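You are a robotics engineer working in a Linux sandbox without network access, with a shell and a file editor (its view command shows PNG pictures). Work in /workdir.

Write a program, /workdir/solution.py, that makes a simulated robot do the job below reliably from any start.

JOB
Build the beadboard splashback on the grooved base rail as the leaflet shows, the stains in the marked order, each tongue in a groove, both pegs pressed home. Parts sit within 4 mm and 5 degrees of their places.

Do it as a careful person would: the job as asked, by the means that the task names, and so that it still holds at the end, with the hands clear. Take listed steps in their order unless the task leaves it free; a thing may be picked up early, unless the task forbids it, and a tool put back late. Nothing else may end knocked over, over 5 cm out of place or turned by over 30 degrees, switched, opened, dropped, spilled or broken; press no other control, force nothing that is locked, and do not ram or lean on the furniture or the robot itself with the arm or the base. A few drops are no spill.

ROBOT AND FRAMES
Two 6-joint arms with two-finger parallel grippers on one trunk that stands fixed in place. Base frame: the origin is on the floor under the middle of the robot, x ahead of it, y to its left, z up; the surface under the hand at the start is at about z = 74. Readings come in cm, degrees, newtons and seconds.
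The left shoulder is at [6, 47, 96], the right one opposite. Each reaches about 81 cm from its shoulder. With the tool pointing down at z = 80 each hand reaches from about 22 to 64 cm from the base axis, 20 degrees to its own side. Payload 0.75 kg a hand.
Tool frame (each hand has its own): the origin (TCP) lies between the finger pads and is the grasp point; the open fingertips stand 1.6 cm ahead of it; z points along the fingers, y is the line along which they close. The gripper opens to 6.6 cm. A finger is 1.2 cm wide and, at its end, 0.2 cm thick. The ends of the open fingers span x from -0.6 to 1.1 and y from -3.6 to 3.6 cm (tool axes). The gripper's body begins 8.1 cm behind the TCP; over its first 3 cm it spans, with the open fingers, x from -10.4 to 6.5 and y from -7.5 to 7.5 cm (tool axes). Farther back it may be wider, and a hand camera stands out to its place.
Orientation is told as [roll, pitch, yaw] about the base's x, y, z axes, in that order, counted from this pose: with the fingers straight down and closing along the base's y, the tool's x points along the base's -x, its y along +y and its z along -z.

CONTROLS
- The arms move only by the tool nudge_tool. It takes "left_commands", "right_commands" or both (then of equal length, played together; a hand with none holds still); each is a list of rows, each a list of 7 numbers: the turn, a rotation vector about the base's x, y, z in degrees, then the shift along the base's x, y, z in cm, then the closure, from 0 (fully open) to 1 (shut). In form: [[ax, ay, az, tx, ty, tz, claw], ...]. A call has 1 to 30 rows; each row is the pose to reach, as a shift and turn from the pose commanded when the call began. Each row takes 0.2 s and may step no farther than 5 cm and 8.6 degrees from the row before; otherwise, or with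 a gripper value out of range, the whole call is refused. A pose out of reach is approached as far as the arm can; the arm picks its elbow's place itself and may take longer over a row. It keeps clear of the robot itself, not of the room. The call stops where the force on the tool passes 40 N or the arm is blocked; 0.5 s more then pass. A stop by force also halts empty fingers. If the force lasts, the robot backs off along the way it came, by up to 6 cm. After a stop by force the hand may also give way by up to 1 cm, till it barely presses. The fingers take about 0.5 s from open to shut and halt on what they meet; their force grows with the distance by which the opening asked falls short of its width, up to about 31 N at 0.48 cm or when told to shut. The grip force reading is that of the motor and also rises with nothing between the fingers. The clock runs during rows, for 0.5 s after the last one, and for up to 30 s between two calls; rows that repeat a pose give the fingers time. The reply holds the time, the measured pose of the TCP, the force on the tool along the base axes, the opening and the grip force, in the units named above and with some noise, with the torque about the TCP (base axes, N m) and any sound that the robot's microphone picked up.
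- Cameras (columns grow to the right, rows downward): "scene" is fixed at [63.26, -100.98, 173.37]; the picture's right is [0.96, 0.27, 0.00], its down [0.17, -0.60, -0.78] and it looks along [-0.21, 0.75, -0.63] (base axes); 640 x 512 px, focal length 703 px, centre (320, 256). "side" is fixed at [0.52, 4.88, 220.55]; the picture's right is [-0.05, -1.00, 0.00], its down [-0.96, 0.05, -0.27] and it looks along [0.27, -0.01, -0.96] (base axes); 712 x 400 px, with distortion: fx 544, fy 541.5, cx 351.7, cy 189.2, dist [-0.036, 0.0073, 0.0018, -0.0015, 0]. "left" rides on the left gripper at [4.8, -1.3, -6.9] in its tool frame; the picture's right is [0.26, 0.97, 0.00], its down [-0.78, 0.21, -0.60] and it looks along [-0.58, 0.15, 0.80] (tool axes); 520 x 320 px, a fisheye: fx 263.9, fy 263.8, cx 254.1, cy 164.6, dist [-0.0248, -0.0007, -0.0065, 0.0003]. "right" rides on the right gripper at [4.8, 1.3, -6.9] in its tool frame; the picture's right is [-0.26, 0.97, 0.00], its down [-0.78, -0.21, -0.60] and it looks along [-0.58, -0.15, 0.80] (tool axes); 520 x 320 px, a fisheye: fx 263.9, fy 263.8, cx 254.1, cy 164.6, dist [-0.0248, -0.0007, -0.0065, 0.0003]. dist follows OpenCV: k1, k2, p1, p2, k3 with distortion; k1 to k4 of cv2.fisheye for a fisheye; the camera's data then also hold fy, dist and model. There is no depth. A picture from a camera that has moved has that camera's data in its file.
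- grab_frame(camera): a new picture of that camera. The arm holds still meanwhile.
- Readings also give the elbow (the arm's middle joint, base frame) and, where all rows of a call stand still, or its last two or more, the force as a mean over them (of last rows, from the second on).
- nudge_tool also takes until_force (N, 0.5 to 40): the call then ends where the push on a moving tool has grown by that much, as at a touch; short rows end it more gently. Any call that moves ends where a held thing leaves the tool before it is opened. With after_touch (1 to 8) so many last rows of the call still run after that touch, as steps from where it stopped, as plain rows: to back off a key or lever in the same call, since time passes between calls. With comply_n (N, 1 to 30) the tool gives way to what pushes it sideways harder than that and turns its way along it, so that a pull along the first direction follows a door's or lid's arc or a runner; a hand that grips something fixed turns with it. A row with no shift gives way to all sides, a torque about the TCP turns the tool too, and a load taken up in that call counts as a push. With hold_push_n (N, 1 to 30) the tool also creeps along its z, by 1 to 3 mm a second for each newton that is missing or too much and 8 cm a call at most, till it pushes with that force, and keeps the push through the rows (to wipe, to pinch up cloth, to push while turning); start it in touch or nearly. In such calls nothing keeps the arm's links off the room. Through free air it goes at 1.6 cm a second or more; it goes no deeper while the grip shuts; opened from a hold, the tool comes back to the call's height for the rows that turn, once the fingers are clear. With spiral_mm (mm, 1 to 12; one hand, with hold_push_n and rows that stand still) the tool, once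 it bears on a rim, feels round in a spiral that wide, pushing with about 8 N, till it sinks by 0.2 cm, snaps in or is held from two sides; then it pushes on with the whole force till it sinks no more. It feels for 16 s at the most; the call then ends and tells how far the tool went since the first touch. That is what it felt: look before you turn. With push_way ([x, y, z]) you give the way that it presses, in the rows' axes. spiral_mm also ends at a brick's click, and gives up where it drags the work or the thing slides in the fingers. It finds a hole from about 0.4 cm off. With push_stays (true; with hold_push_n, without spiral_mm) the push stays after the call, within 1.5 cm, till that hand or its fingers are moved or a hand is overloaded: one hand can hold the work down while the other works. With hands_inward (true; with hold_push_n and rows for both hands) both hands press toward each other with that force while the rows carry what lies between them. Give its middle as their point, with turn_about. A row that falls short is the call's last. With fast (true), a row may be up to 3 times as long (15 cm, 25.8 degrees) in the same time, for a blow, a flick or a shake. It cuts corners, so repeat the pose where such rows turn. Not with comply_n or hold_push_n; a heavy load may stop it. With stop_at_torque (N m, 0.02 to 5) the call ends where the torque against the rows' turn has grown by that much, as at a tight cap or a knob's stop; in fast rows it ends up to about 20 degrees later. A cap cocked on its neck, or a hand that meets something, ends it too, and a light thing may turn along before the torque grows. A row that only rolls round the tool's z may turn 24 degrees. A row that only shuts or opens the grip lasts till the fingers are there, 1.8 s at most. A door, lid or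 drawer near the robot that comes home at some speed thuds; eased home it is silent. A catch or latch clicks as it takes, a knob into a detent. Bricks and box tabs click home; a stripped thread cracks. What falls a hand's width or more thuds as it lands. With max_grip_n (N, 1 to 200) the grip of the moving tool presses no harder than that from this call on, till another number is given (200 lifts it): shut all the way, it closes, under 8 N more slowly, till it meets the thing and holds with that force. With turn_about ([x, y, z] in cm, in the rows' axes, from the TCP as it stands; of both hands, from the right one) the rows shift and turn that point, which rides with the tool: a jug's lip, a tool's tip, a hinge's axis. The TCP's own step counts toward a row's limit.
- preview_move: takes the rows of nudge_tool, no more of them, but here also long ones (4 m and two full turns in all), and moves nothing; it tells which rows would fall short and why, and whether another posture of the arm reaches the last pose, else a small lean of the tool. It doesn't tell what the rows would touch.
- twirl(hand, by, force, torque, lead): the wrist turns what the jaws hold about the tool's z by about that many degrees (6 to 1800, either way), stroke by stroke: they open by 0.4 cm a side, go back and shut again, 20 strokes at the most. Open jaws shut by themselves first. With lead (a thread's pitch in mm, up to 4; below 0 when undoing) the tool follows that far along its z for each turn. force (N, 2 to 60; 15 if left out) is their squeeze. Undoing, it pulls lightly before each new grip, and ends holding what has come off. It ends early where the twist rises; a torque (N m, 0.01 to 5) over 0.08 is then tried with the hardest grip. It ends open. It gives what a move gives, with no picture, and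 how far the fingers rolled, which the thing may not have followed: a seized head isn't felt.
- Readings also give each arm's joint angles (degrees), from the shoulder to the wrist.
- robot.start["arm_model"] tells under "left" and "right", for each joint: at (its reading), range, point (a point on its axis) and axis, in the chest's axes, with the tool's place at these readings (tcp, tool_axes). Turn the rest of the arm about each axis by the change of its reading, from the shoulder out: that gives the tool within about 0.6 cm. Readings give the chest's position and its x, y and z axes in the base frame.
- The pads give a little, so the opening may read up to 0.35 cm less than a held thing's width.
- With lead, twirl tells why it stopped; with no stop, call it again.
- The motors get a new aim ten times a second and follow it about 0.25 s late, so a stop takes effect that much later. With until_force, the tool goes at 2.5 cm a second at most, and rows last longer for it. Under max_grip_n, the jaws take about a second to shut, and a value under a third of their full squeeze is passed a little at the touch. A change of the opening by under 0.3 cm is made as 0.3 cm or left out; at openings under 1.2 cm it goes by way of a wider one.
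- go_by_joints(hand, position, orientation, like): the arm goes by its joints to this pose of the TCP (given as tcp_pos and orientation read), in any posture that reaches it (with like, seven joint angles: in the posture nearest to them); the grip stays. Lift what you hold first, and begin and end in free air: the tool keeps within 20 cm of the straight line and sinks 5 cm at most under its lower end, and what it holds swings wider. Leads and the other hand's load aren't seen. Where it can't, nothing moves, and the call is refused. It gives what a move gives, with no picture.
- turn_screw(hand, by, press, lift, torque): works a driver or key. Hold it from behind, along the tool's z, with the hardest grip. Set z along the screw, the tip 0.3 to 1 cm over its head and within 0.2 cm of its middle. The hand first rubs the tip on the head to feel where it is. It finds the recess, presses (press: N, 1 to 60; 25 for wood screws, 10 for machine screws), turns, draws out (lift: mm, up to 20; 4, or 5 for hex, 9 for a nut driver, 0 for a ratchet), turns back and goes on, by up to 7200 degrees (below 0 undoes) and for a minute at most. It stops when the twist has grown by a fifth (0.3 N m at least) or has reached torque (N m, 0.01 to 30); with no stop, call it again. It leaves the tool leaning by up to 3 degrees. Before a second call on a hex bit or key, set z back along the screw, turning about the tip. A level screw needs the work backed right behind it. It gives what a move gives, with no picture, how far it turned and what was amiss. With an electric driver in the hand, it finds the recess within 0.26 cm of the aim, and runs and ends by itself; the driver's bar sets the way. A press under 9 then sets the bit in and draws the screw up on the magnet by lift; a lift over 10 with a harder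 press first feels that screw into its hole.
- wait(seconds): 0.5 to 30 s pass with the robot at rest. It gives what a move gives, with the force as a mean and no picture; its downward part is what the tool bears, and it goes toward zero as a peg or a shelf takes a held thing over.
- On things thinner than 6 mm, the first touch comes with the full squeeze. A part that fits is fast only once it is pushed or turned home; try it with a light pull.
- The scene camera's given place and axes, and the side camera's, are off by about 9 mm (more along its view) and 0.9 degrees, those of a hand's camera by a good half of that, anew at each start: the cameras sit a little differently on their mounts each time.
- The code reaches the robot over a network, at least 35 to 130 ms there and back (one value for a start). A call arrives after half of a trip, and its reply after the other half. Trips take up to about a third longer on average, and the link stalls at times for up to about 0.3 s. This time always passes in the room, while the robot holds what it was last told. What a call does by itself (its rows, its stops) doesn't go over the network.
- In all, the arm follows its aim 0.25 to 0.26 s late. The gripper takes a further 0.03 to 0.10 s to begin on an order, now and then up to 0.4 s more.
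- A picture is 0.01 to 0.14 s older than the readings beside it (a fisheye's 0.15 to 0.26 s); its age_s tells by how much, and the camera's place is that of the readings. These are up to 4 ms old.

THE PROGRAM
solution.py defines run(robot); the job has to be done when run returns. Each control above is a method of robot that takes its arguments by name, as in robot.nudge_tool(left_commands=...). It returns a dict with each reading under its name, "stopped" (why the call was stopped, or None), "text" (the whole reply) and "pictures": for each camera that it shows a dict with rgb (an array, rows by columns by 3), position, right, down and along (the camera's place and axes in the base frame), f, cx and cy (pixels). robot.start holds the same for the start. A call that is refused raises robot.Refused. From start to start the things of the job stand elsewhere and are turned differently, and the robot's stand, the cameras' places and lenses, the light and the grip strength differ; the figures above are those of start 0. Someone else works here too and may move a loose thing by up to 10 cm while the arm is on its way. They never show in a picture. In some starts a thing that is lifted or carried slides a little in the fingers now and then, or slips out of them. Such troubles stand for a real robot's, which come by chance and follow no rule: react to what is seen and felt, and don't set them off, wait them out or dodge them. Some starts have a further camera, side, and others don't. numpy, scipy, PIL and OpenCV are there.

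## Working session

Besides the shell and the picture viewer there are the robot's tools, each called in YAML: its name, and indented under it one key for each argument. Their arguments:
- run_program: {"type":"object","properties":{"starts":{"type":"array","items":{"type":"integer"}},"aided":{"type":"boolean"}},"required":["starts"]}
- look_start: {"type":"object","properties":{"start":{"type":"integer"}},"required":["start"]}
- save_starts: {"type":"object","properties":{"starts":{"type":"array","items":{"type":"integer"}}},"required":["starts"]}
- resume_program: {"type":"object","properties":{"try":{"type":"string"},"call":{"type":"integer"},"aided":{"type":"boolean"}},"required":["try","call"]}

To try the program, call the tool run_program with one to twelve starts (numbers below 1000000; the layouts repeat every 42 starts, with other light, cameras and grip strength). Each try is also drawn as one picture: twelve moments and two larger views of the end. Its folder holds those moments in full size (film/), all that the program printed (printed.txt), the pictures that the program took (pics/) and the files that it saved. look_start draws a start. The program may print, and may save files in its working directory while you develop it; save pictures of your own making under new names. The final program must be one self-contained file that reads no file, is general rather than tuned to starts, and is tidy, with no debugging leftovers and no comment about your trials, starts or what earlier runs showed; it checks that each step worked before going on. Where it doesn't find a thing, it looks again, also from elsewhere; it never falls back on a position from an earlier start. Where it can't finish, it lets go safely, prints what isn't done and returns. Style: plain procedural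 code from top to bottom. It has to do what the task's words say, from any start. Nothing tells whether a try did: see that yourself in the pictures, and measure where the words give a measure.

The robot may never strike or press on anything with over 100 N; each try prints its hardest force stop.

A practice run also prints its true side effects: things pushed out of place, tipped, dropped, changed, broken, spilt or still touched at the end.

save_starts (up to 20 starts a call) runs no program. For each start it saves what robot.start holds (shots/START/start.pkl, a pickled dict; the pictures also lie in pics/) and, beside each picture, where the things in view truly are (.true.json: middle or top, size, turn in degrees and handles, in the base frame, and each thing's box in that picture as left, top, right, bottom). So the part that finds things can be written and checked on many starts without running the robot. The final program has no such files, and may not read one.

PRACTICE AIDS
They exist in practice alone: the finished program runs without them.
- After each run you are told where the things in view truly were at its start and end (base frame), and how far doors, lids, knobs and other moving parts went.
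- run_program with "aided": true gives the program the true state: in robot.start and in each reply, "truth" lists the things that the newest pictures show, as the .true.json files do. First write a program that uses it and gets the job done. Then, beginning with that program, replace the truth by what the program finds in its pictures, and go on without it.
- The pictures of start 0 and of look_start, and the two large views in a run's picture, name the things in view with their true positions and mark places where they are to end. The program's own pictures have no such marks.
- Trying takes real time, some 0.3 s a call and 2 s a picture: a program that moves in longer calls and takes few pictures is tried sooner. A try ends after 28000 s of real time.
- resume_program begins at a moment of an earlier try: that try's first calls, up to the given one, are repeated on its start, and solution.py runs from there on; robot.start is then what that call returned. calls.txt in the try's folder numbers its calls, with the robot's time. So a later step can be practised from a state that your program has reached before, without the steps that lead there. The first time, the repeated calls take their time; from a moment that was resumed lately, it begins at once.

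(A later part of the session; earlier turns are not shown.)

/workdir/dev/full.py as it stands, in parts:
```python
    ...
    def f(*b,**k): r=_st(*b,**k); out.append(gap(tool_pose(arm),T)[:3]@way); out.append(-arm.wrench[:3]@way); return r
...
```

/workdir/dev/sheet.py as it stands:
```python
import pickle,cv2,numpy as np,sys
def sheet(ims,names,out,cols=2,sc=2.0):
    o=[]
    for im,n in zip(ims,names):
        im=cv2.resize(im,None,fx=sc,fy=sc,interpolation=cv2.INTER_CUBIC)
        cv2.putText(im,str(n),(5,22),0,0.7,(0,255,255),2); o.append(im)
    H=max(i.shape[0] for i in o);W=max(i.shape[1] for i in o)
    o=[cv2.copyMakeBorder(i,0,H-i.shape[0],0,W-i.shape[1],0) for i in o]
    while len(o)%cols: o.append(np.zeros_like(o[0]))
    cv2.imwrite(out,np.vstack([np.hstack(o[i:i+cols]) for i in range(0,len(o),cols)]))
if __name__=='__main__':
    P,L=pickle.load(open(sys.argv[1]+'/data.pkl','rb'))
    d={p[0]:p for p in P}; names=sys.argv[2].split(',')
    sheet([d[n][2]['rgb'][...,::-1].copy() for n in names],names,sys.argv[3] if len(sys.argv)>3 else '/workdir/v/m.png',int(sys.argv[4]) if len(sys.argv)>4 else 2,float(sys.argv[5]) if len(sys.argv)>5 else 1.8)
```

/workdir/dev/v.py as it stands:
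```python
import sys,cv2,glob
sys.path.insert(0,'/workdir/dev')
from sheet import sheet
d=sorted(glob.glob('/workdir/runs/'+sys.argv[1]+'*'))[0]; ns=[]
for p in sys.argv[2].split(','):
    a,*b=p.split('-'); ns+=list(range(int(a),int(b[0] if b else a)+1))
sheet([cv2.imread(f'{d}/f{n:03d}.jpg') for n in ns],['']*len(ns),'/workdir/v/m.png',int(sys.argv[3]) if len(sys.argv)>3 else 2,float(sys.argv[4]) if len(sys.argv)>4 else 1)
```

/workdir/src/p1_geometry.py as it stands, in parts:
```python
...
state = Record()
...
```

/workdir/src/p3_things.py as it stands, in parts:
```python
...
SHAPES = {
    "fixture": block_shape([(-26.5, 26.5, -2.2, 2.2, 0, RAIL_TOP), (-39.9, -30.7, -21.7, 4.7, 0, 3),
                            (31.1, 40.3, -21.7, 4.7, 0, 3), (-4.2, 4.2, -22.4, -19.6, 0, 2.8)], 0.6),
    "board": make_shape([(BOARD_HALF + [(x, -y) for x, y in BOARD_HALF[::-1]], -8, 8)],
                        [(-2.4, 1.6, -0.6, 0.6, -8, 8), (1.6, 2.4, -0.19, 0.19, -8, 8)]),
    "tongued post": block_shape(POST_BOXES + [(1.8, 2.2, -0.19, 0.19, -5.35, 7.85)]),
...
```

View /workdir/v/m.png

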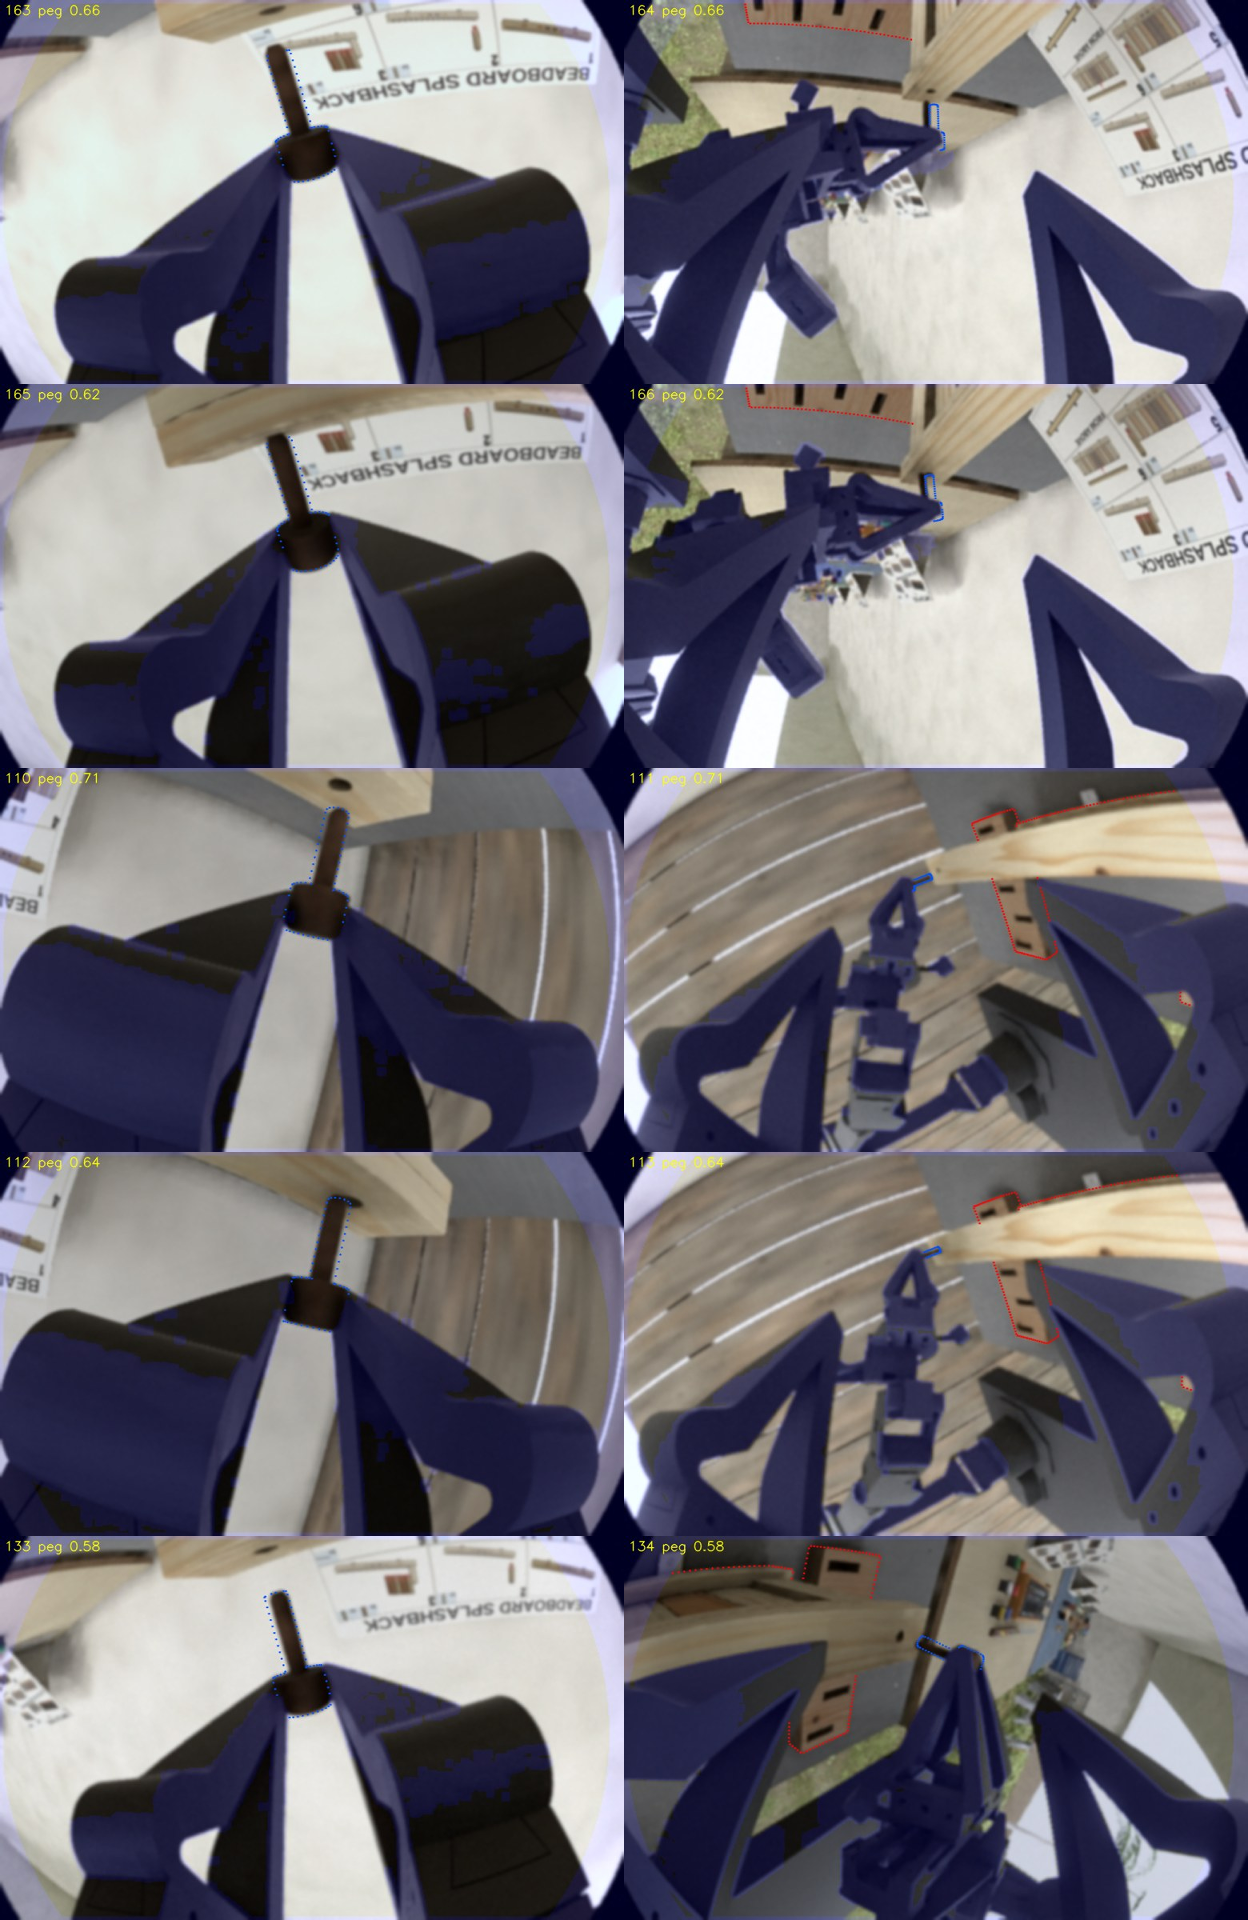

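```bash
cd /workdir; cat dev/t30.py | head -40; ls runs/025_start83/pics | tail -5; grep -n "" runs/025_start83/calls.txt | sed -n '522,532p' | cut -c1-160; python3 - <<E
import json
t=json.load(open('/workdir/shots/0/pics/000_side.true.json'))
for x in t['things']:
    if 'peg' in x['name'] or 'cap' in x['name']: print(x)
E
```

```text
exec(open('/workdir/dev/common.py').read())
from PIL import Image
def load_pic(f):
    p=json.load(open(f[:-4]+'.json')); p['rgb']=np.array(Image.open(f).convert('RGB')); return p
def load_st(f):
    s,n=pickle.load(open(f,'rb')); vars(state).update(vars(s))
    for t in state.things: t.shape=SHAPES[t.kind]
if __name__=='__main__':
    load_st('/workdir/runs/022_start0/s02.pkl')
    ims=[]
    for f in sorted(glob.glob('/workdir/runs/022_start0/pics/*_[lr]*.png'))[-14:]:
        arm=state.arms['right' in f]; arm.held=None
        sh=hand_shot(arm,load_pic(f))
        for x0 in(-41,30):
            P=apply(state.fixture.T,grid(np.arange(x0,x0+11,.04),np.arange(-23,6,.04),[3]))
            if in_view(sh,P).mean()>.6:
                im=sample(sh.features[...,0],pixels(sh,P)).reshape(275,-1); im=cv2.cvtColor(np.clip(im*1.5,0,255).astype(np.uint8),cv2.COLOR_GRAY2BGR)
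                for x,y in RACK_SLOTS: cv2.rectangle(im,(int((y-.6+23)/.04),int((x-2.4-x0)/.04)),(int((y+.6+23)/.04),int((x+2.4-x0)/.04)),(0,255,0),1)
                ims.append(im); print(f[-14:],x0,norm(sh.T[:3,3]-P.mean(0)))
    cv2.imwrite('/workdir/v/m.png',np.concatenate(ims[:3]))
703_right.png
711_right.json
711_right.png
720_right.json
720_right.png
522:522 1231.3 s grab_frame
523:523 1235.2 s nudge_tool
524:524 1238.8 s nudge_tool
525:525 1239.2 s grab_frame
526:526 1241.2 s nudge_tool
527:527 1242.6 s nudge_tool
528:528 1259.5 s nudge_tool
529:529 1259.9 s grab_frame
530:530 1260.3 s grab_frame
531:531 1262.8 s nudge_tool
532:532 1266.5 s nudge_tool
{'name': 'cap rail', 'centre': [37.5, -1.0, 75.1], 'size': [53.0, 3.6, 2.2], 'yaw': -90.0, 'tilt': 0, 'foot_top_z': [74.0, 76.2], 'box': [268, 193, 460, 215]}
{'name': 'locking peg', 'centre': [45.2, 6.7, 74.8], 'size': [1.6, 1.6, 3.8], 'yaw': -68.0, 'tilt': 92, 'foot_top_z': [73.8, 75.8], 'box': [331, 171, 338, 184]}
{'name': 'locking peg', 'centre': [43.6, -13.2, 74.8], 'size': [1.6, 1.6, 3.8], 'yaw': 171.0, 'tilt': 92, 'foot_top_z': [73.8, 75.8]}
```

```bash
cd /workdir; cat dev/common.py; cat > dev/t35.py <<'E'
exec(open('/workdir/dev/t30.py').read().split("if __name__")[0])
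ims=[]
for d,n,h in (('025_start83',522,'left'),('025_start83',529,'left'),('025_start50',776,'left'),('025_start74',708,'right')):
    fs=sorted(glob.glob(f'/workdir/runs/{d}/pics/*_{h}.png'),key=lambda f:abs(int(f.split('/')[-1].split('_')[0])-n))
    print(fs[0]); im=cv2.imread(fs[0])[0:170,200:330]; im=(255*(im/255)**.7).astype(np.uint8)
    ims.append(cv2.resize(im,None,fx=3.5,fy=3.5,interpolation=cv2.INTER_CUBIC))
cv2.imwrite('/workdir/v/m.png',np.hstack(ims))
E
python3 dev/t35.py
```

```text
import pickle,json,time,sys,glob
sys.path.insert(0,'/workdir/dev')
from sheet import sheet
for f in sorted(glob.glob('/workdir/src/p*.py')): exec(compile(open(f).read(),f,'exec'))
np.set_printoptions(precision=2,suppress=True,linewidth=200)
D6=np.r_[1,1,1,1/DEG,1/DEG,1/DEG]
def drawn(shot,things,sc=1.5,mask=False):
    im=np.clip(shot.rgb[...,::-1],0,255).astype(np.uint8)
    if mask: im[shot.usable==0,0]=120
    im=cv2.resize(im,None,fx=sc,fy=sc,interpolation=cv2.INTER_CUBIC)
    for t in things:
        P,uv,n,plain,w=outline(shot,t)
        for u,s in zip(uv,plain): cv2.circle(im,tuple(int(x) for x in ((u+.5)*sc-.5)*16),10,(0,255,0) if s else (255,80,0),-1,cv2.LINE_AA,4)
    return im
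def truth_pose(x):
    n=x['name']; a=x['yaw']*DEG; c=x['centre']
    if 'board' in n: return 'board',shift(*c)@spin(2,a)
    if 'post' in n: return n,shift(*c)@spin(2,a)@spin(0,np.pi/2)@shift(-.2*(n[0]=='t'))
    if 'cap' in n: return 'cap',shift(*c)@spin(2,a)
    if 'peg' in n: return 'peg',shift(*c)@spin(2,a)@spin(0,np.pi/2)
    return None,None
def world_from_truth(tr,loose=True):
    b=np.array([x['centre'] for x in tr if 'board' in x['name']]); dx=round(b[:,0].min()-29.8); dy=round(b[:,1].max()-35.5)
    state.things=[]; state.fixture=add_thing('fixture',shift(49.5+dx,-1+dy,74)@spin(2,-np.pi/2),'fixed')
    for x in tr:
        k,T=truth_pose(x)
        if k and (loose or k=='board'): add_thing(k,T,'rack' if k=='board' else 'table').stain=x['name'].split()[0]
    return dx,dy
def truth_of(s): return json.load(open(f'/workdir/shots/{s}/pics/000_side.true.json'))['things']
def fake_world(s):
    st=pickle.load(open(f'/workdir/shots/{s}/start.pkl','rb'))
    state.arms=[make_arm(st,h) for h in('left','right')]
    for a in state.arms:
        begin_calibration(a,st['pictures'][a.name]); a.joints=a.aim=np.array([-8*a.side,-5,85,0,85,0])*DEG
    return world_from_truth(truth_of(s))
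def gname(g):
    z=g.G[:3,2]; t=np.degrees(np.arctan2(z[1-g.closing],-z[2])); return f"{'EF'[g.closing]}z{(g.G[2,3]):.0f}t{t:.0f}"

def load_survey(f):
    d=pickle.load(open(f,'rb')); place_fixture(d['fixture']); shots=[]
    for r in d['rec']:
        s=make_shot(r['pic'],r['gains']); s.T=r['T']; hide(s,r['usable']==0); s.share=r['share']; s.rec=r; shots.append(s)
    return d,shots
SURVEYS=sorted(glob.glob('/workdir/runs/*/survey.pkl'))
/workdir/runs/025_start83/pics/525_left.png
/workdir/runs/025_start83/pics/532_left.png
/workdir/runs/025_start50/pics/772_left.png
/workdir/runs/025_start74/pics/711_right.png
```

View /workdir/v/m.png

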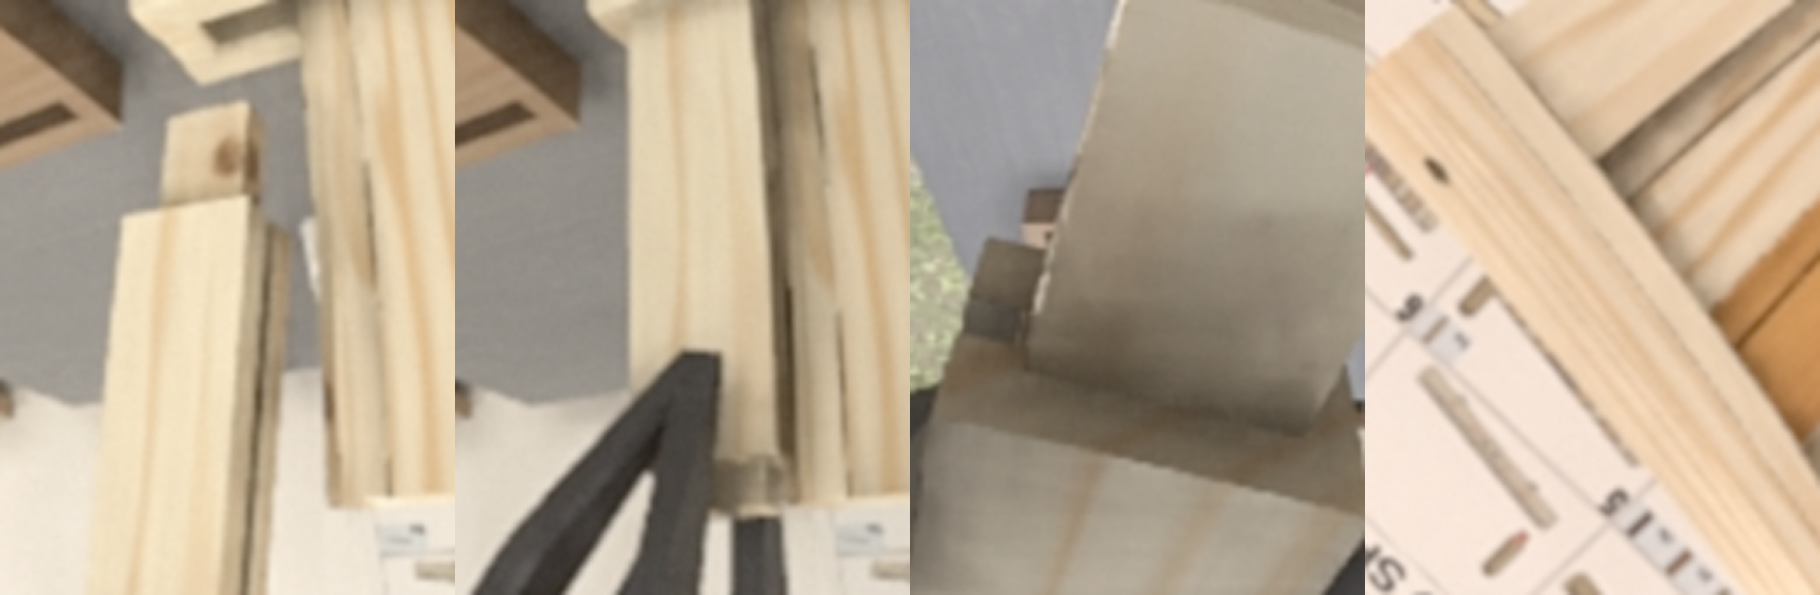

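```bash
cd /workdir; cat >> dev/common.py <<'E'
from PIL import Image
def load_pic(f):
    p=json.load(open(f[:-4]+'.json')); p['rgb']=np.array(Image.open(f).convert('RGB')); return p
def load_st(f):
    s,n=pickle.load(open(f,'rb')); vars(state).update(vars(s))
    for t in state.things: t.shape=SHAPES[t.kind]
def pic_files(d):
    calls=[l.split() for l in open(f'/workdir/runs/{d}/calls.txt') if l[0].isdigit()]; out={}; k=0
    for c in calls:
        k+=1
        if c[-1]=='grab_frame': out[int(c[0])]=None
    fs=sorted([f for f in glob.glob(f'/workdir/runs/{d}/pics/*.png') if not f.split('/')[-1].startswith('000')],key=lambda f:int(f.split('/')[-1].split('_')[0]))
    return dict(zip(list(out)[::-1],fs[::-1]))
E
cat > dev/t35.py <<'E'
exec(open('/workdir/dev/common.py').read())
ims=[]
for d,n in (('025_start83',522),('025_start83',529),('025_start50',776),('025_start74',708)):
    P=pic_files(d); c=min(P,key=lambda c:abs(c-n)); print(c,P[c],len(P)); im=cv2.imread(P[c])[0:170,200:330]; im=(255*(im/255)**.7).astype(np.uint8)
    ims.append(cv2.resize(im,None,fx=3,fy=3,interpolation=cv2.INTER_CUBIC))
cv2.imwrite('/workdir/v/m.png',np.hstack(ims))
E
python3 dev/t35.py; ls runs/025_start83/pics/*.png | wc -l; grep -c grab runs/025_start83/calls.txt
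```

```text
522 /workdir/runs/025_start83/pics/576_left.png 136
529 /workdir/runs/025_start83/pics/584_left.png 136
777 /workdir/runs/025_start50/pics/839_left.png 271
710 /workdir/runs/025_start74/pics/775_right.png 164
140
136
```

View /workdir/v/m.png

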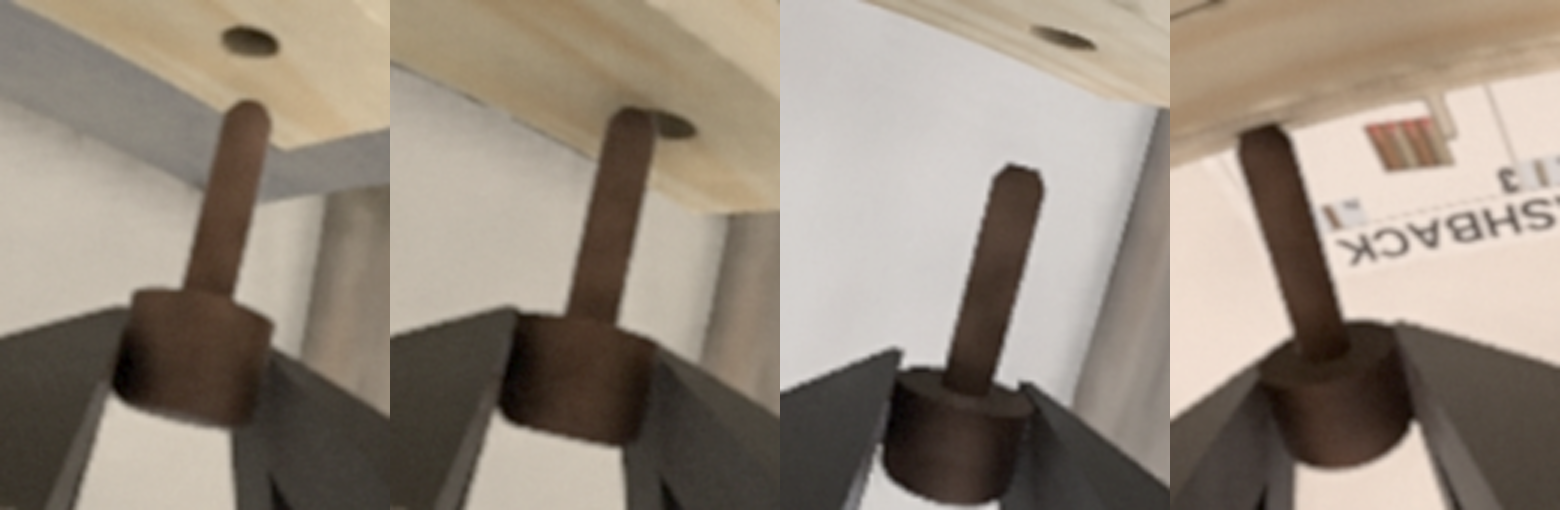

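```bash
cd /workdir; for s in 44 66 67; do echo == $s; grep -B7 -A3 -E "missed the peg|did not get" runs/025_start$s/log.txt | cut -c1-170; done
```

```text
== 44
[274s c107] fit board hand [26, 27] 0.95 L213 [ 0.14  0.11 -0.01  0.34 -0.01 -0.62]
[289s c111] > search peg@[-0.7 -3.9  8.3]
[289s c111]   tight left 106 [-0.86 -0.13  0.61  1.35  2.1   2.84  3.    3.    3.    3.    3.    3.  ] [3. 3. 3. 3.]
[313s c118] find peg@[-2.4 -3.9  0.8] True [28]
[325s c122] fit board hand [29, 30] 0.89 L209 [-0.08  0.09  0.08  0.09 -0.07 -0.76]
[337s c126] TEXT ['right hand out of reach, approached as far as the arm can: row 12 (row 12: the arm would meet the other arm; short by 0.4 cm and 0.0 degrees)', "right 
[341s c127] > search peg@[-8.6 -4.2  8.4]
[353s c129]   !! search Setback the arm did not get where it was sent ['search:2063', 'look_at:975', 'travel:852', 'glide:831', 'send:811']
[353s c129] > recover
[353s c129] > search peg@[-8.6 -4.2  8.4]
[364s c135] find peg@[-9.1 -4.   0.8] True [31]
--
[490s c185]   follow True [ 0.01 -0.15  0.05 -0.41  0.   -0.28] [ 0.5 -0.5  2.5]
[490s c186] fit board hand [43] 0.82 L58 [ 0.06  0.   -0.02  0.07  0.49  0.03]
[494s c188] > park_peg peg@[-12.1  -4.2   0.8]
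[494s c188] > lay_down peg@[-12.1  -4.2   0.8] . . .
[502s c189] > pick_up left peg@[-12.1  -4.2   0.8] .
[515s c193] fit peg table [44] 0.49 L43 [ 0.14 -0.   -0.12  0.9  -1.75 -0.06]
[515s c193] fit peg table [45] 0.49 L43 [ 0.14 -0.   -0.14  0.66 -1.61 -0.04]
[523s c198]   !! pick_up Setback the fingers missed the peg ['pick_up:1474', 'close_on:1446']
[523s c198] > recover
[523s c198] > search peg@[-12.   -4.4   0.8]
[540s c206] find peg@[-11.7  -3.8   0.8] True [46]
== 66
[70s c32] things fixture@[0. 0. 0.]:fixed board/honey@[-36.5 -19.7   8.5]:rack board/bare@[-34.1 -14.1   8.5]:rack board/walnut@[-36.5  -8.5   8.5]:rack board/bare@[-34.1
[70s c32] saved s03
[70s c32] saved s04
[70s c32] > park_peg peg@[-12.1   7.4   0.8]
[70s c32] > lay_down peg@[-12.1   7.4   0.8] . . .
[78s c33] > pick_up left peg@[-12.1   7.4   0.8] .
[82s c36] fit peg table [14] 0.78 L37 [ 0.14 -0.   -0.21 -1.25 -4.99 -0.06]
[90s c41]   !! pick_up Setback the fingers missed the peg ['pick_up:1474', 'close_on:1446']
[90s c41] > recover
[90s c41] > search peg@[-12.    7.6   0.8]
[107s c48] find peg@[-16.9  13.3   0.8] True [15]
--
[204s c84] > hand_over right . .
[205s c86] fit board hand [22] 0.67 L51 [-0.09  0.01  0.02  0.17  0.44 -0.13]
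[210s c88] fit board hand [23] 0.84 L47 [-0.11 -0.07  0.01  0.26 -1.1   0.16]
[215s c91]   shut [ 0.08  0.03 -0.07  0.2   0.01  0.12] [1.09]
[238s c100] fit board hand [24, 25] 0.79 L128 [-0.03  0.    0.07  0.07  0.09 -0.08]
[242s c102] TEXT ['left hand out of reach, approached as far as the arm can: row 9 (row 9: the arm would meet the other arm; short by 0.3 cm and 0.0 degrees)', "left join
[254s c105] > search peg@[-15.5  10.3   8.3]
[269s c108]   !! search Setback the arm did not get where it was sent ['search:2063', 'look_at:975', 'travel:852', 'glide:831', 'send:811']
[269s c108] > recover
[269s c108] > search peg@[-15.5  10.3   8.3]
[279s c114] find peg@[-3.2  4.6  0.8] False [26]
--
[733s c322]   follow True [ 0.02  0.03  0.04 -0.15  0.18  0.06] [-3.8  3.9  3.3]
[733s c323] fit board hand [51] 0.97 L43 [ 0.08  0.02 -0.    0.13 -0.41 -0.1 ]
[737s c325] > park_peg peg@[-22.8  15.    0.8]
[737s c325] > lay_down peg@[-22.8  15.    0.8] . . .
[745s c326] > pick_up left peg@[-22.8  15.    0.8] .
[754s c330] fit peg table [52] 0.58 L47 [-0.26 -0.   -0.08 -4.62  8.16  0.39]
[754s c330] fit peg table [53] 0.61 L46 [ 0.04 -0.   -0.06 -1.28  4.9  -0.05]
[763s c335]   !! pick_up Setback the fingers missed the peg ['pick_up:1474', 'close_on:1446']
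[763s c335] > recover
[763s c335] > search peg@[-22.9  14.8   0.8]
[781s c343] find peg@[-24.6  15.6   0.8] True [54]
--
[1521s c647]   follow True [ 0.01 -0.09  0.27  0.04  0.18 -0.28] [-0.9  0.4  2.5]
[1521s c648] fit board hand [112] 0.99 L67 [ 0.09  0.15 -0.14  0.97 -0.63  1.18]
[1525s c650] > push_board board/walnut@[17.5  0.2 10.6] . 2.4 0.5
[1544s c655] TEXT ['right hand out of reach, approached as far as the arm can: row 6 (row 6: the arm would meet the other arm; short by 0.5 cm and 0.0 degrees)', "right j
[1545s c656] TEXT ['right hand out of reach, approached as far as the arm can: row 4 (row 4: the arm would meet the other arm; short by 0.4 cm and 0.0 degrees)', "right j
[1546s c657] TEXT ['right hand out of reach, approached as far as the arm can: row 1 (row 1: the arm would meet the other arm; short by 1.6 cm and 1.0 degrees)', "right j
[1546s c657]   poke right [-7.18  7.72]
[1546s c657]   !! push_board Setback the arm did not get where it was sent ['push_board:1669', 'poke:2344', 'poke:1621', 'f:2342', 'straight:870', 'glide:831', 'send:811'
[1546s c657] > recover
[1546s c657]   tight left 87 [-0.88 -0.38  0.11  0.59  1.1   1.71  2.3   2.89  3.    3.    3.    3.  ] [3. 3. 3. 3.]
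[1557s c659] > set_board board/walnut@[17.5  0.2 10.6] 5
== 67
[263s c110]   follow True [-0.03  0.01  0.03  0.03  0.15  0.11] [ 0.2 -0.7  6.6]
[263s c111] fit board hand [27] 0.96 L67 [-0.06  0.04 -0.04  0.21  0.19 -0.63]
[267s c113] > park_peg peg@[0.6 9.5 0.8]
[267s c113] > lay_down peg@[0.6 9.5 0.8] . . .
[273s c114] > pick_up right peg@[0.6 9.5 0.8] .
[280s c117] fit peg table [28] 0.40 L46 [-0.05  0.    0.06  0.58  2.69  0.07]
[280s c117] fit peg table [29] 0.42 L46 [ 0.04 -0.    0.06  0.47 -1.46 -0.1 ]
[288s c122]   !! pick_up Setback the fingers missed the peg ['pick_up:1474', 'close_on:1446']
[288s c122] > recover
[288s c122] > search peg@[0.5 9.5 0.8]
[305s c129] find peg@[-2.1 13.   0.8] True [30]
```

```bash
cd /workdir; python3 dev/v.py 025_start44 44,46 2 0.9; cp v/m.png v/m1.png;  python3 dev/v.py 025_start66 14,53 2 0.9; cp v/m.png v/m2.png; python3 dev/v.py 025_start67 29,30 2 0.9; python3 - <<E
import cv2,numpy as np
cv2.imwrite('/workdir/v/m.png',np.vstack([cv2.imread('/workdir/v/m%s.png'%k) for k in ('1','2','')]))
E
grep -A22 "missed the peg" runs/025_start67/log.txt | cut -c1-250; grep "TEXT" runs/025_start66/log.txt | cut -c1-500 | head -3
```

```text
[288s c122]   !! pick_up Setback the fingers missed the peg ['pick_up:1474', 'close_on:1446']
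[288s c122] > recover
[288s c122] > search peg@[0.5 9.5 0.8]
[305s c129] find peg@[-2.1 13.   0.8] True [30]
[314s c131] > sweep_peg board/honey@[ 34.5 -19.7   8.5] peg@[-2.1 13.   0.8]
[314s c131]   !! sweep_peg ValueError min() iterable argument is empty ['sweep_peg:1975', 'sweeps_for:1967']
[314s c131] end cpu 41.942806847 rss 350
[242s c102] TEXT ['left hand out of reach, approached as far as the arm can: row 9 (row 9: the arm would meet the other arm; short by 0.3 cm and 0.0 degrees)', "left joints allow a turn about the tool's z of: [260.0, -80.0]"]
[604s c268] TEXT ['left hand out of reach, approached as far as the arm can: row 14 (row 14: the arm would meet the other arm; short by 0.4 cm and 0.0 degrees)', "left joints allow a turn about the tool's z of: [90.0, 0.0]"]
[1544s c655] TEXT ['right hand out of reach, approached as far as the arm can: row 6 (row 6: the arm would meet the other arm; short by 0.5 cm and 0.0 degrees)', "right joints allow a turn about the tool's z of: [0.0, -210.0]"]
```

View /workdir/v/m.png

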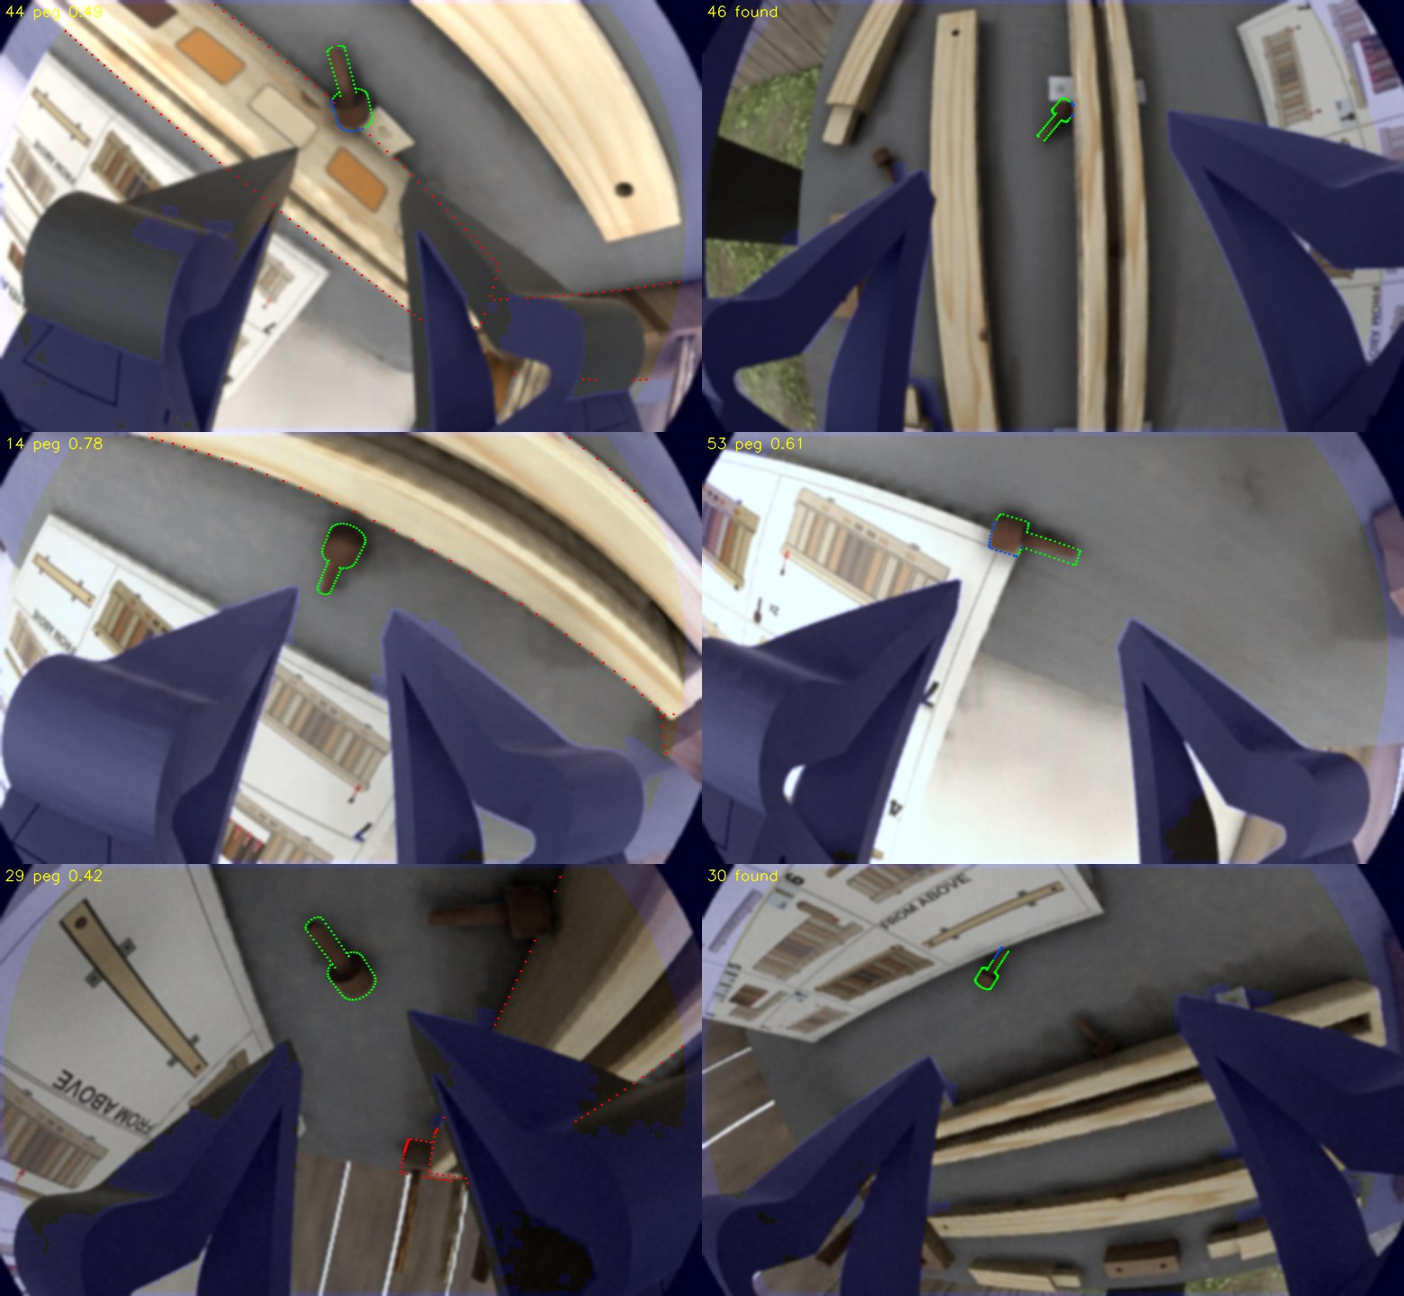

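```bash
cd /workdir; grep -n -E "STOP|Refused|SOUND|TEXT" runs/025_start74/log.txt runs/025_start83/log.txt runs/025_start94/log.txt runs/025_start59/log.txt runs/025_start44/log.txt| grep -v "it sank" | cut -c13-230 | head -40; grep -B6 -m1 "Refused" runs/025_start74/log.txt | cut -c1-200
```

```text
rt74/log.txt:178:[836s c382] TEXT ['right hand out of reach, approached as far as the arm can: row 19 (row 19: the arm would meet the other arm; short by 0.7 cm and 0.0 degrees)', "right joints allow a turn about the t
rt74/log.txt:179:[838s c383] TEXT ['right hand out of reach, approached as far as the arm can: row 3 (row 3: the arm would meet the other arm; short by 0.4 cm and 0.0 degrees)', "right joints allow a turn about the too
rt74/log.txt:180:[838s c384] TEXT ['right hand out of reach, approached as far as the arm can: row 1 (row 1: the arm would meet the other arm; short by 1.8 cm and 1.0 degrees)', "right joints allow a turn about the too
rt74/log.txt:204:[953s c425] STOP stopped in row 12 (right hand): the force on the tool passed its limit at 56 N (the readings are from after the stop); the commanded pose is now the measured one
rt74/log.txt:206:[953s c426]   !! push_board Refused row 1 steps farther than a row can; nothing moved ['push_board:1669', 'poke:2344', 'poke:1620', 'send:795', 'g:2217', 'call:67', '_answer:53']
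rt74/log.txt:211:[976s c430] STOP stopped in row 13 (right hand): the force on the tool passed its limit at 40 N (the readings are from after the stop); the commanded pose is now the measured one
rt74/log.txt:213:[976s c431]   !! push_board Refused row 1 steps farther than a row can; nothing moved ['push_board:1669', 'poke:2344', 'poke:1620', 'send:795', 'g:2217', 'call:67', '_answer:53']
rt74/log.txt:218:[1004s c435] STOP stopped in row 14 (right hand): the force on the tool passed its limit at 40 N (the readings are from after the stop); the commanded pose is now the measured one
rt74/log.txt:220:[1004s c436]   !! push_board Refused row 1 steps farther than a row can; nothing moved ['push_board:1669', 'poke:2344', 'poke:1620', 'send:795', 'g:2217', 'call:67', '_answer:53']
rt74/log.txt:225:[1025s c439] STOP stopped in row 16 (right hand): the force on the tool passed its limit at 41 N (the readings are from after the stop); the commanded pose is now the measured one
rt74/log.txt:227:[1025s c440]   !! push_board Refused row 1 steps farther than a row can; nothing moved ['push_board:1669', 'poke:2344', 'poke:1620', 'send:795', 'g:2217', 'call:67', '_answer:53']
rt74/log.txt:232:[1047s c443] STOP stopped in row 17 (right hand): the force on the tool passed its limit at 40 N (the readings are from after the stop); the commanded pose is now the measured one
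rt74/log.txt:234:[1047s c444]   !! push_board Refused row 1 steps farther than a row can; nothing moved ['push_board:1669', 'poke:2344', 'poke:1620', 'send:795', 'g:2217', 'call:67', '_answer:53']
rt74/log.txt:239:[1074s c448] STOP stopped in row 23 (right hand): the force on the tool passed its limit at 40 N (the readings are from after the stop); the commanded pose is now the measured one
rt74/log.txt:240:[1076s c449] STOP stopped in row 3 (right hand): the force on the tool passed its limit at 47 N (the readings are from after the stop); the commanded pose is now the measured one
rt74/log.txt:261:[1164s c492] TEXT ['right hand out of reach, approached as far as the arm can: row 19 (row 19: the arm would meet the other arm; short by 0.6 cm and 0.0 degrees)', "right joints allow a turn about the 
rt74/log.txt:262:[1166s c493] TEXT ['right hand out of reach, approached as far as the arm can: row 2 (row 2: the arm would meet the other arm; short by 0.3 cm and 0.0 degrees)', "right joints allow a turn about the to
rt74/log.txt:263:[1166s c494] TEXT ['right hand out of reach, approached as far as the arm can: row 1 (row 1: the arm would meet the other arm; short by 1.5 cm and 1.0 degrees)', "right joints allow a turn about the to
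rt74/log.txt:270:[1201s c504] STOP stopped in row 11 (right hand): the force on the tool passed its limit at 44 N (the readings are from after the stop); the commanded pose is now the measured one
rt83/log.txt:190:[993s c414] STOP stopped in row 20 (right hand): the force on the tool passed its limit at 42 N (the readings are from after the stop); the commanded pose is now the measured one
rt44/log.txt:54:[337s c126] TEXT ['right hand out of reach, approached as far as the arm can: row 12 (row 12: the arm would meet the other arm; short by 0.4 cm and 0.0 degrees)', "right joints allow a turn about the to
[927s c414] fit board hand [108, 109] 0.69 L169 [ 0.03 -0.15 -0.14  0.6   0.15  0.48]
[934s c418]   follow True [ 0.06  0.02  0.13  0.39 -0.2   0.16] [11.6  3.7  6.3]
[934s c419] fit board hand [110] 0.63 L76 [ 0.04  0.   -0.01  0.08 -0.78  0.11]
[937s c421] > push_board board/honey@[16.7  0.1 10.6] . 2.4 0.5
[953s c425] STOP stopped in row 12 (right hand): the force on the tool passed its limit at 56 N (the readings are from after the stop); the commanded pose is now the measured one
[953s c426]   poke right [-9.74 -1.3 ]
[953s c426]   !! push_board Refused row 1 steps farther than a row can; nothing moved ['push_board:1669', 'poke:2344', 'poke:1620', 'send:795', 'g:2217', 'call:67', '_answer:53']
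```

```bash
cd /workdir; awk '/> rack_again/{f=1} /> park_peg/{if(f)exit} f' runs/025_start94/log.txt | grep -E "follow|!!|> " | cut -c1-120 | head -50
```

```text
[154s c58] > rack_again board/honey@[-4.2  1.7 23.8]
[180s c68]   follow False [ 0.46 -0.46  2.28 -1.41 -0.59  0.46] [-4.1 -4.4 19.2]
[197s c80]   follow False [-0.12 -0.41  2.19 -1.3  -0.36  0.4 ] [-3.9 -3.4 14.1]
[214s c92]   follow False [ 0.3  -0.26  2.19 -1.41 -0.55  0.83] [-4.6 -3.2 17.9]
[231s c104]   follow False [ 0.21 -0.24  2.19 -0.73 -0.9   0.46] [-3.6 -3.3 14.4]
[234s c106]   !! rack_again Setback the board does not go in ['rack_again:1992', 'lower_in:1592']
[234s c106] > recover
[240s c107] > rack_again board/honey@[ 34.4 -19.8  13. ]
[260s c117]   follow False [ 0.1  -0.38  2.18 -1.34 -0.57  0.7 ] [-4.4 -2.7 16.3]
[277s c129]   follow False [ 0.43 -0.14  2.15 -1.43 -0.51  0.67] [-3.9 -1.9 17.5]
[294s c141]   follow False [ 0.32 -0.49  2.17 -1.33 -0.31  0.31] [-4.4 -3.1 17.3]
[311s c153]   follow False [ 0.15 -0.4   2.22 -1.5  -0.46  0.47] [-4.6 -4.1 18.1]
[314s c155]   !! rack_again Setback the board does not go in ['rack_again:1992', 'lower_in:1592']
[314s c155] > recover
[314s c155] > set_aside board/honey@[ 34.5 -20.   12.8]
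[314s c155] > rack_again board/honey@[ 34.5 -20.   12.8]
[328s c165]   follow False [ 0.27 -0.19  2.19 -1.09 -0.61  0.25] [-4.8 -3.3 16.9]
[345s c177]   follow False [ 0.53 -0.32  2.13 -1.2  -0.43  0.61] [-4.4 -3.7 17.6]
[361s c189]   follow False [ 0.02 -0.38  2.16 -0.95 -0.41  0.54] [-4.9 -2.9 12.6]
[378s c201]   follow False [ 0.09 -0.32  2.19 -1.34 -0.69  0.6 ] [-3.6 -1.6 17.4]
[381s c203]   !! rack_again Setback the board does not go in ['rack_again:1992', 'lower_in:1592']
[381s c203] > recover
[387s c204] > rack_again board/honey@[ 34.5 -19.9  13. ]
[407s c214]   follow False [ 0.17 -0.23  2.24 -1.63 -0.24  0.15] [-4.4 -2.8 17.1]
[424s c226]   follow False [ 0.33 -0.31  2.17 -1.56 -0.84  0.09] [-4.7 -3.4 17.1]
[441s c238]   follow False [ 0.27 -0.28  2.21 -1.56 -0.67  0.11] [-4.3 -5.5 19.5]
[458s c250]   follow False [ 0.4  -0.33  2.38 -1.65 -0.8   0.5 ] [-3.1 -2.9 20.6]
[460s c252]   !! rack_again Setback the board does not go in ['rack_again:1992', 'lower_in:1592']
[460s c252] > recover
[467s c253] > rack_again board/honey@[ 34.2 -19.7  12.6]
[487s c263]   follow False [ 0.38 -0.03  2.35 -1.55 -0.57  0.4 ] [-3.5 -3.5 19. ]
[504s c275]   follow False [ 0.3  -0.2   2.35 -1.63 -0.85  0.03] [-3.3 -4.5 20.8]
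[520s c287]   follow False [ 0.27 -0.72  2.19 -1.67 -0.7  -1.02] [-3.7 -7.6 19.1]
[537s c299]   follow False [ 0.22 -0.03  2.35 -1.67 -0.77  0.41] [-3.2 -3.4 20.7]
[540s c301]   !! rack_again Setback the board does not go in ['rack_again:1992', 'lower_in:1592']
[540s c301] > recover
[540s c301] > set_aside board/honey@[ 34.1 -19.7  12.6]
[540s c301] > rack_again board/honey@[ 34.1 -19.7  12.6]
[540s c301] > hand_over right . .
[571s c313] > hand_over left . .
[619s c335]   follow True [-0.06 -0.14 -0.   -0.2   0.1   0.14] [ 2.3 -0.7  5.2]
[634s c340] > rack_again board/honey@[ 34.5 -19.7   8.5]
```

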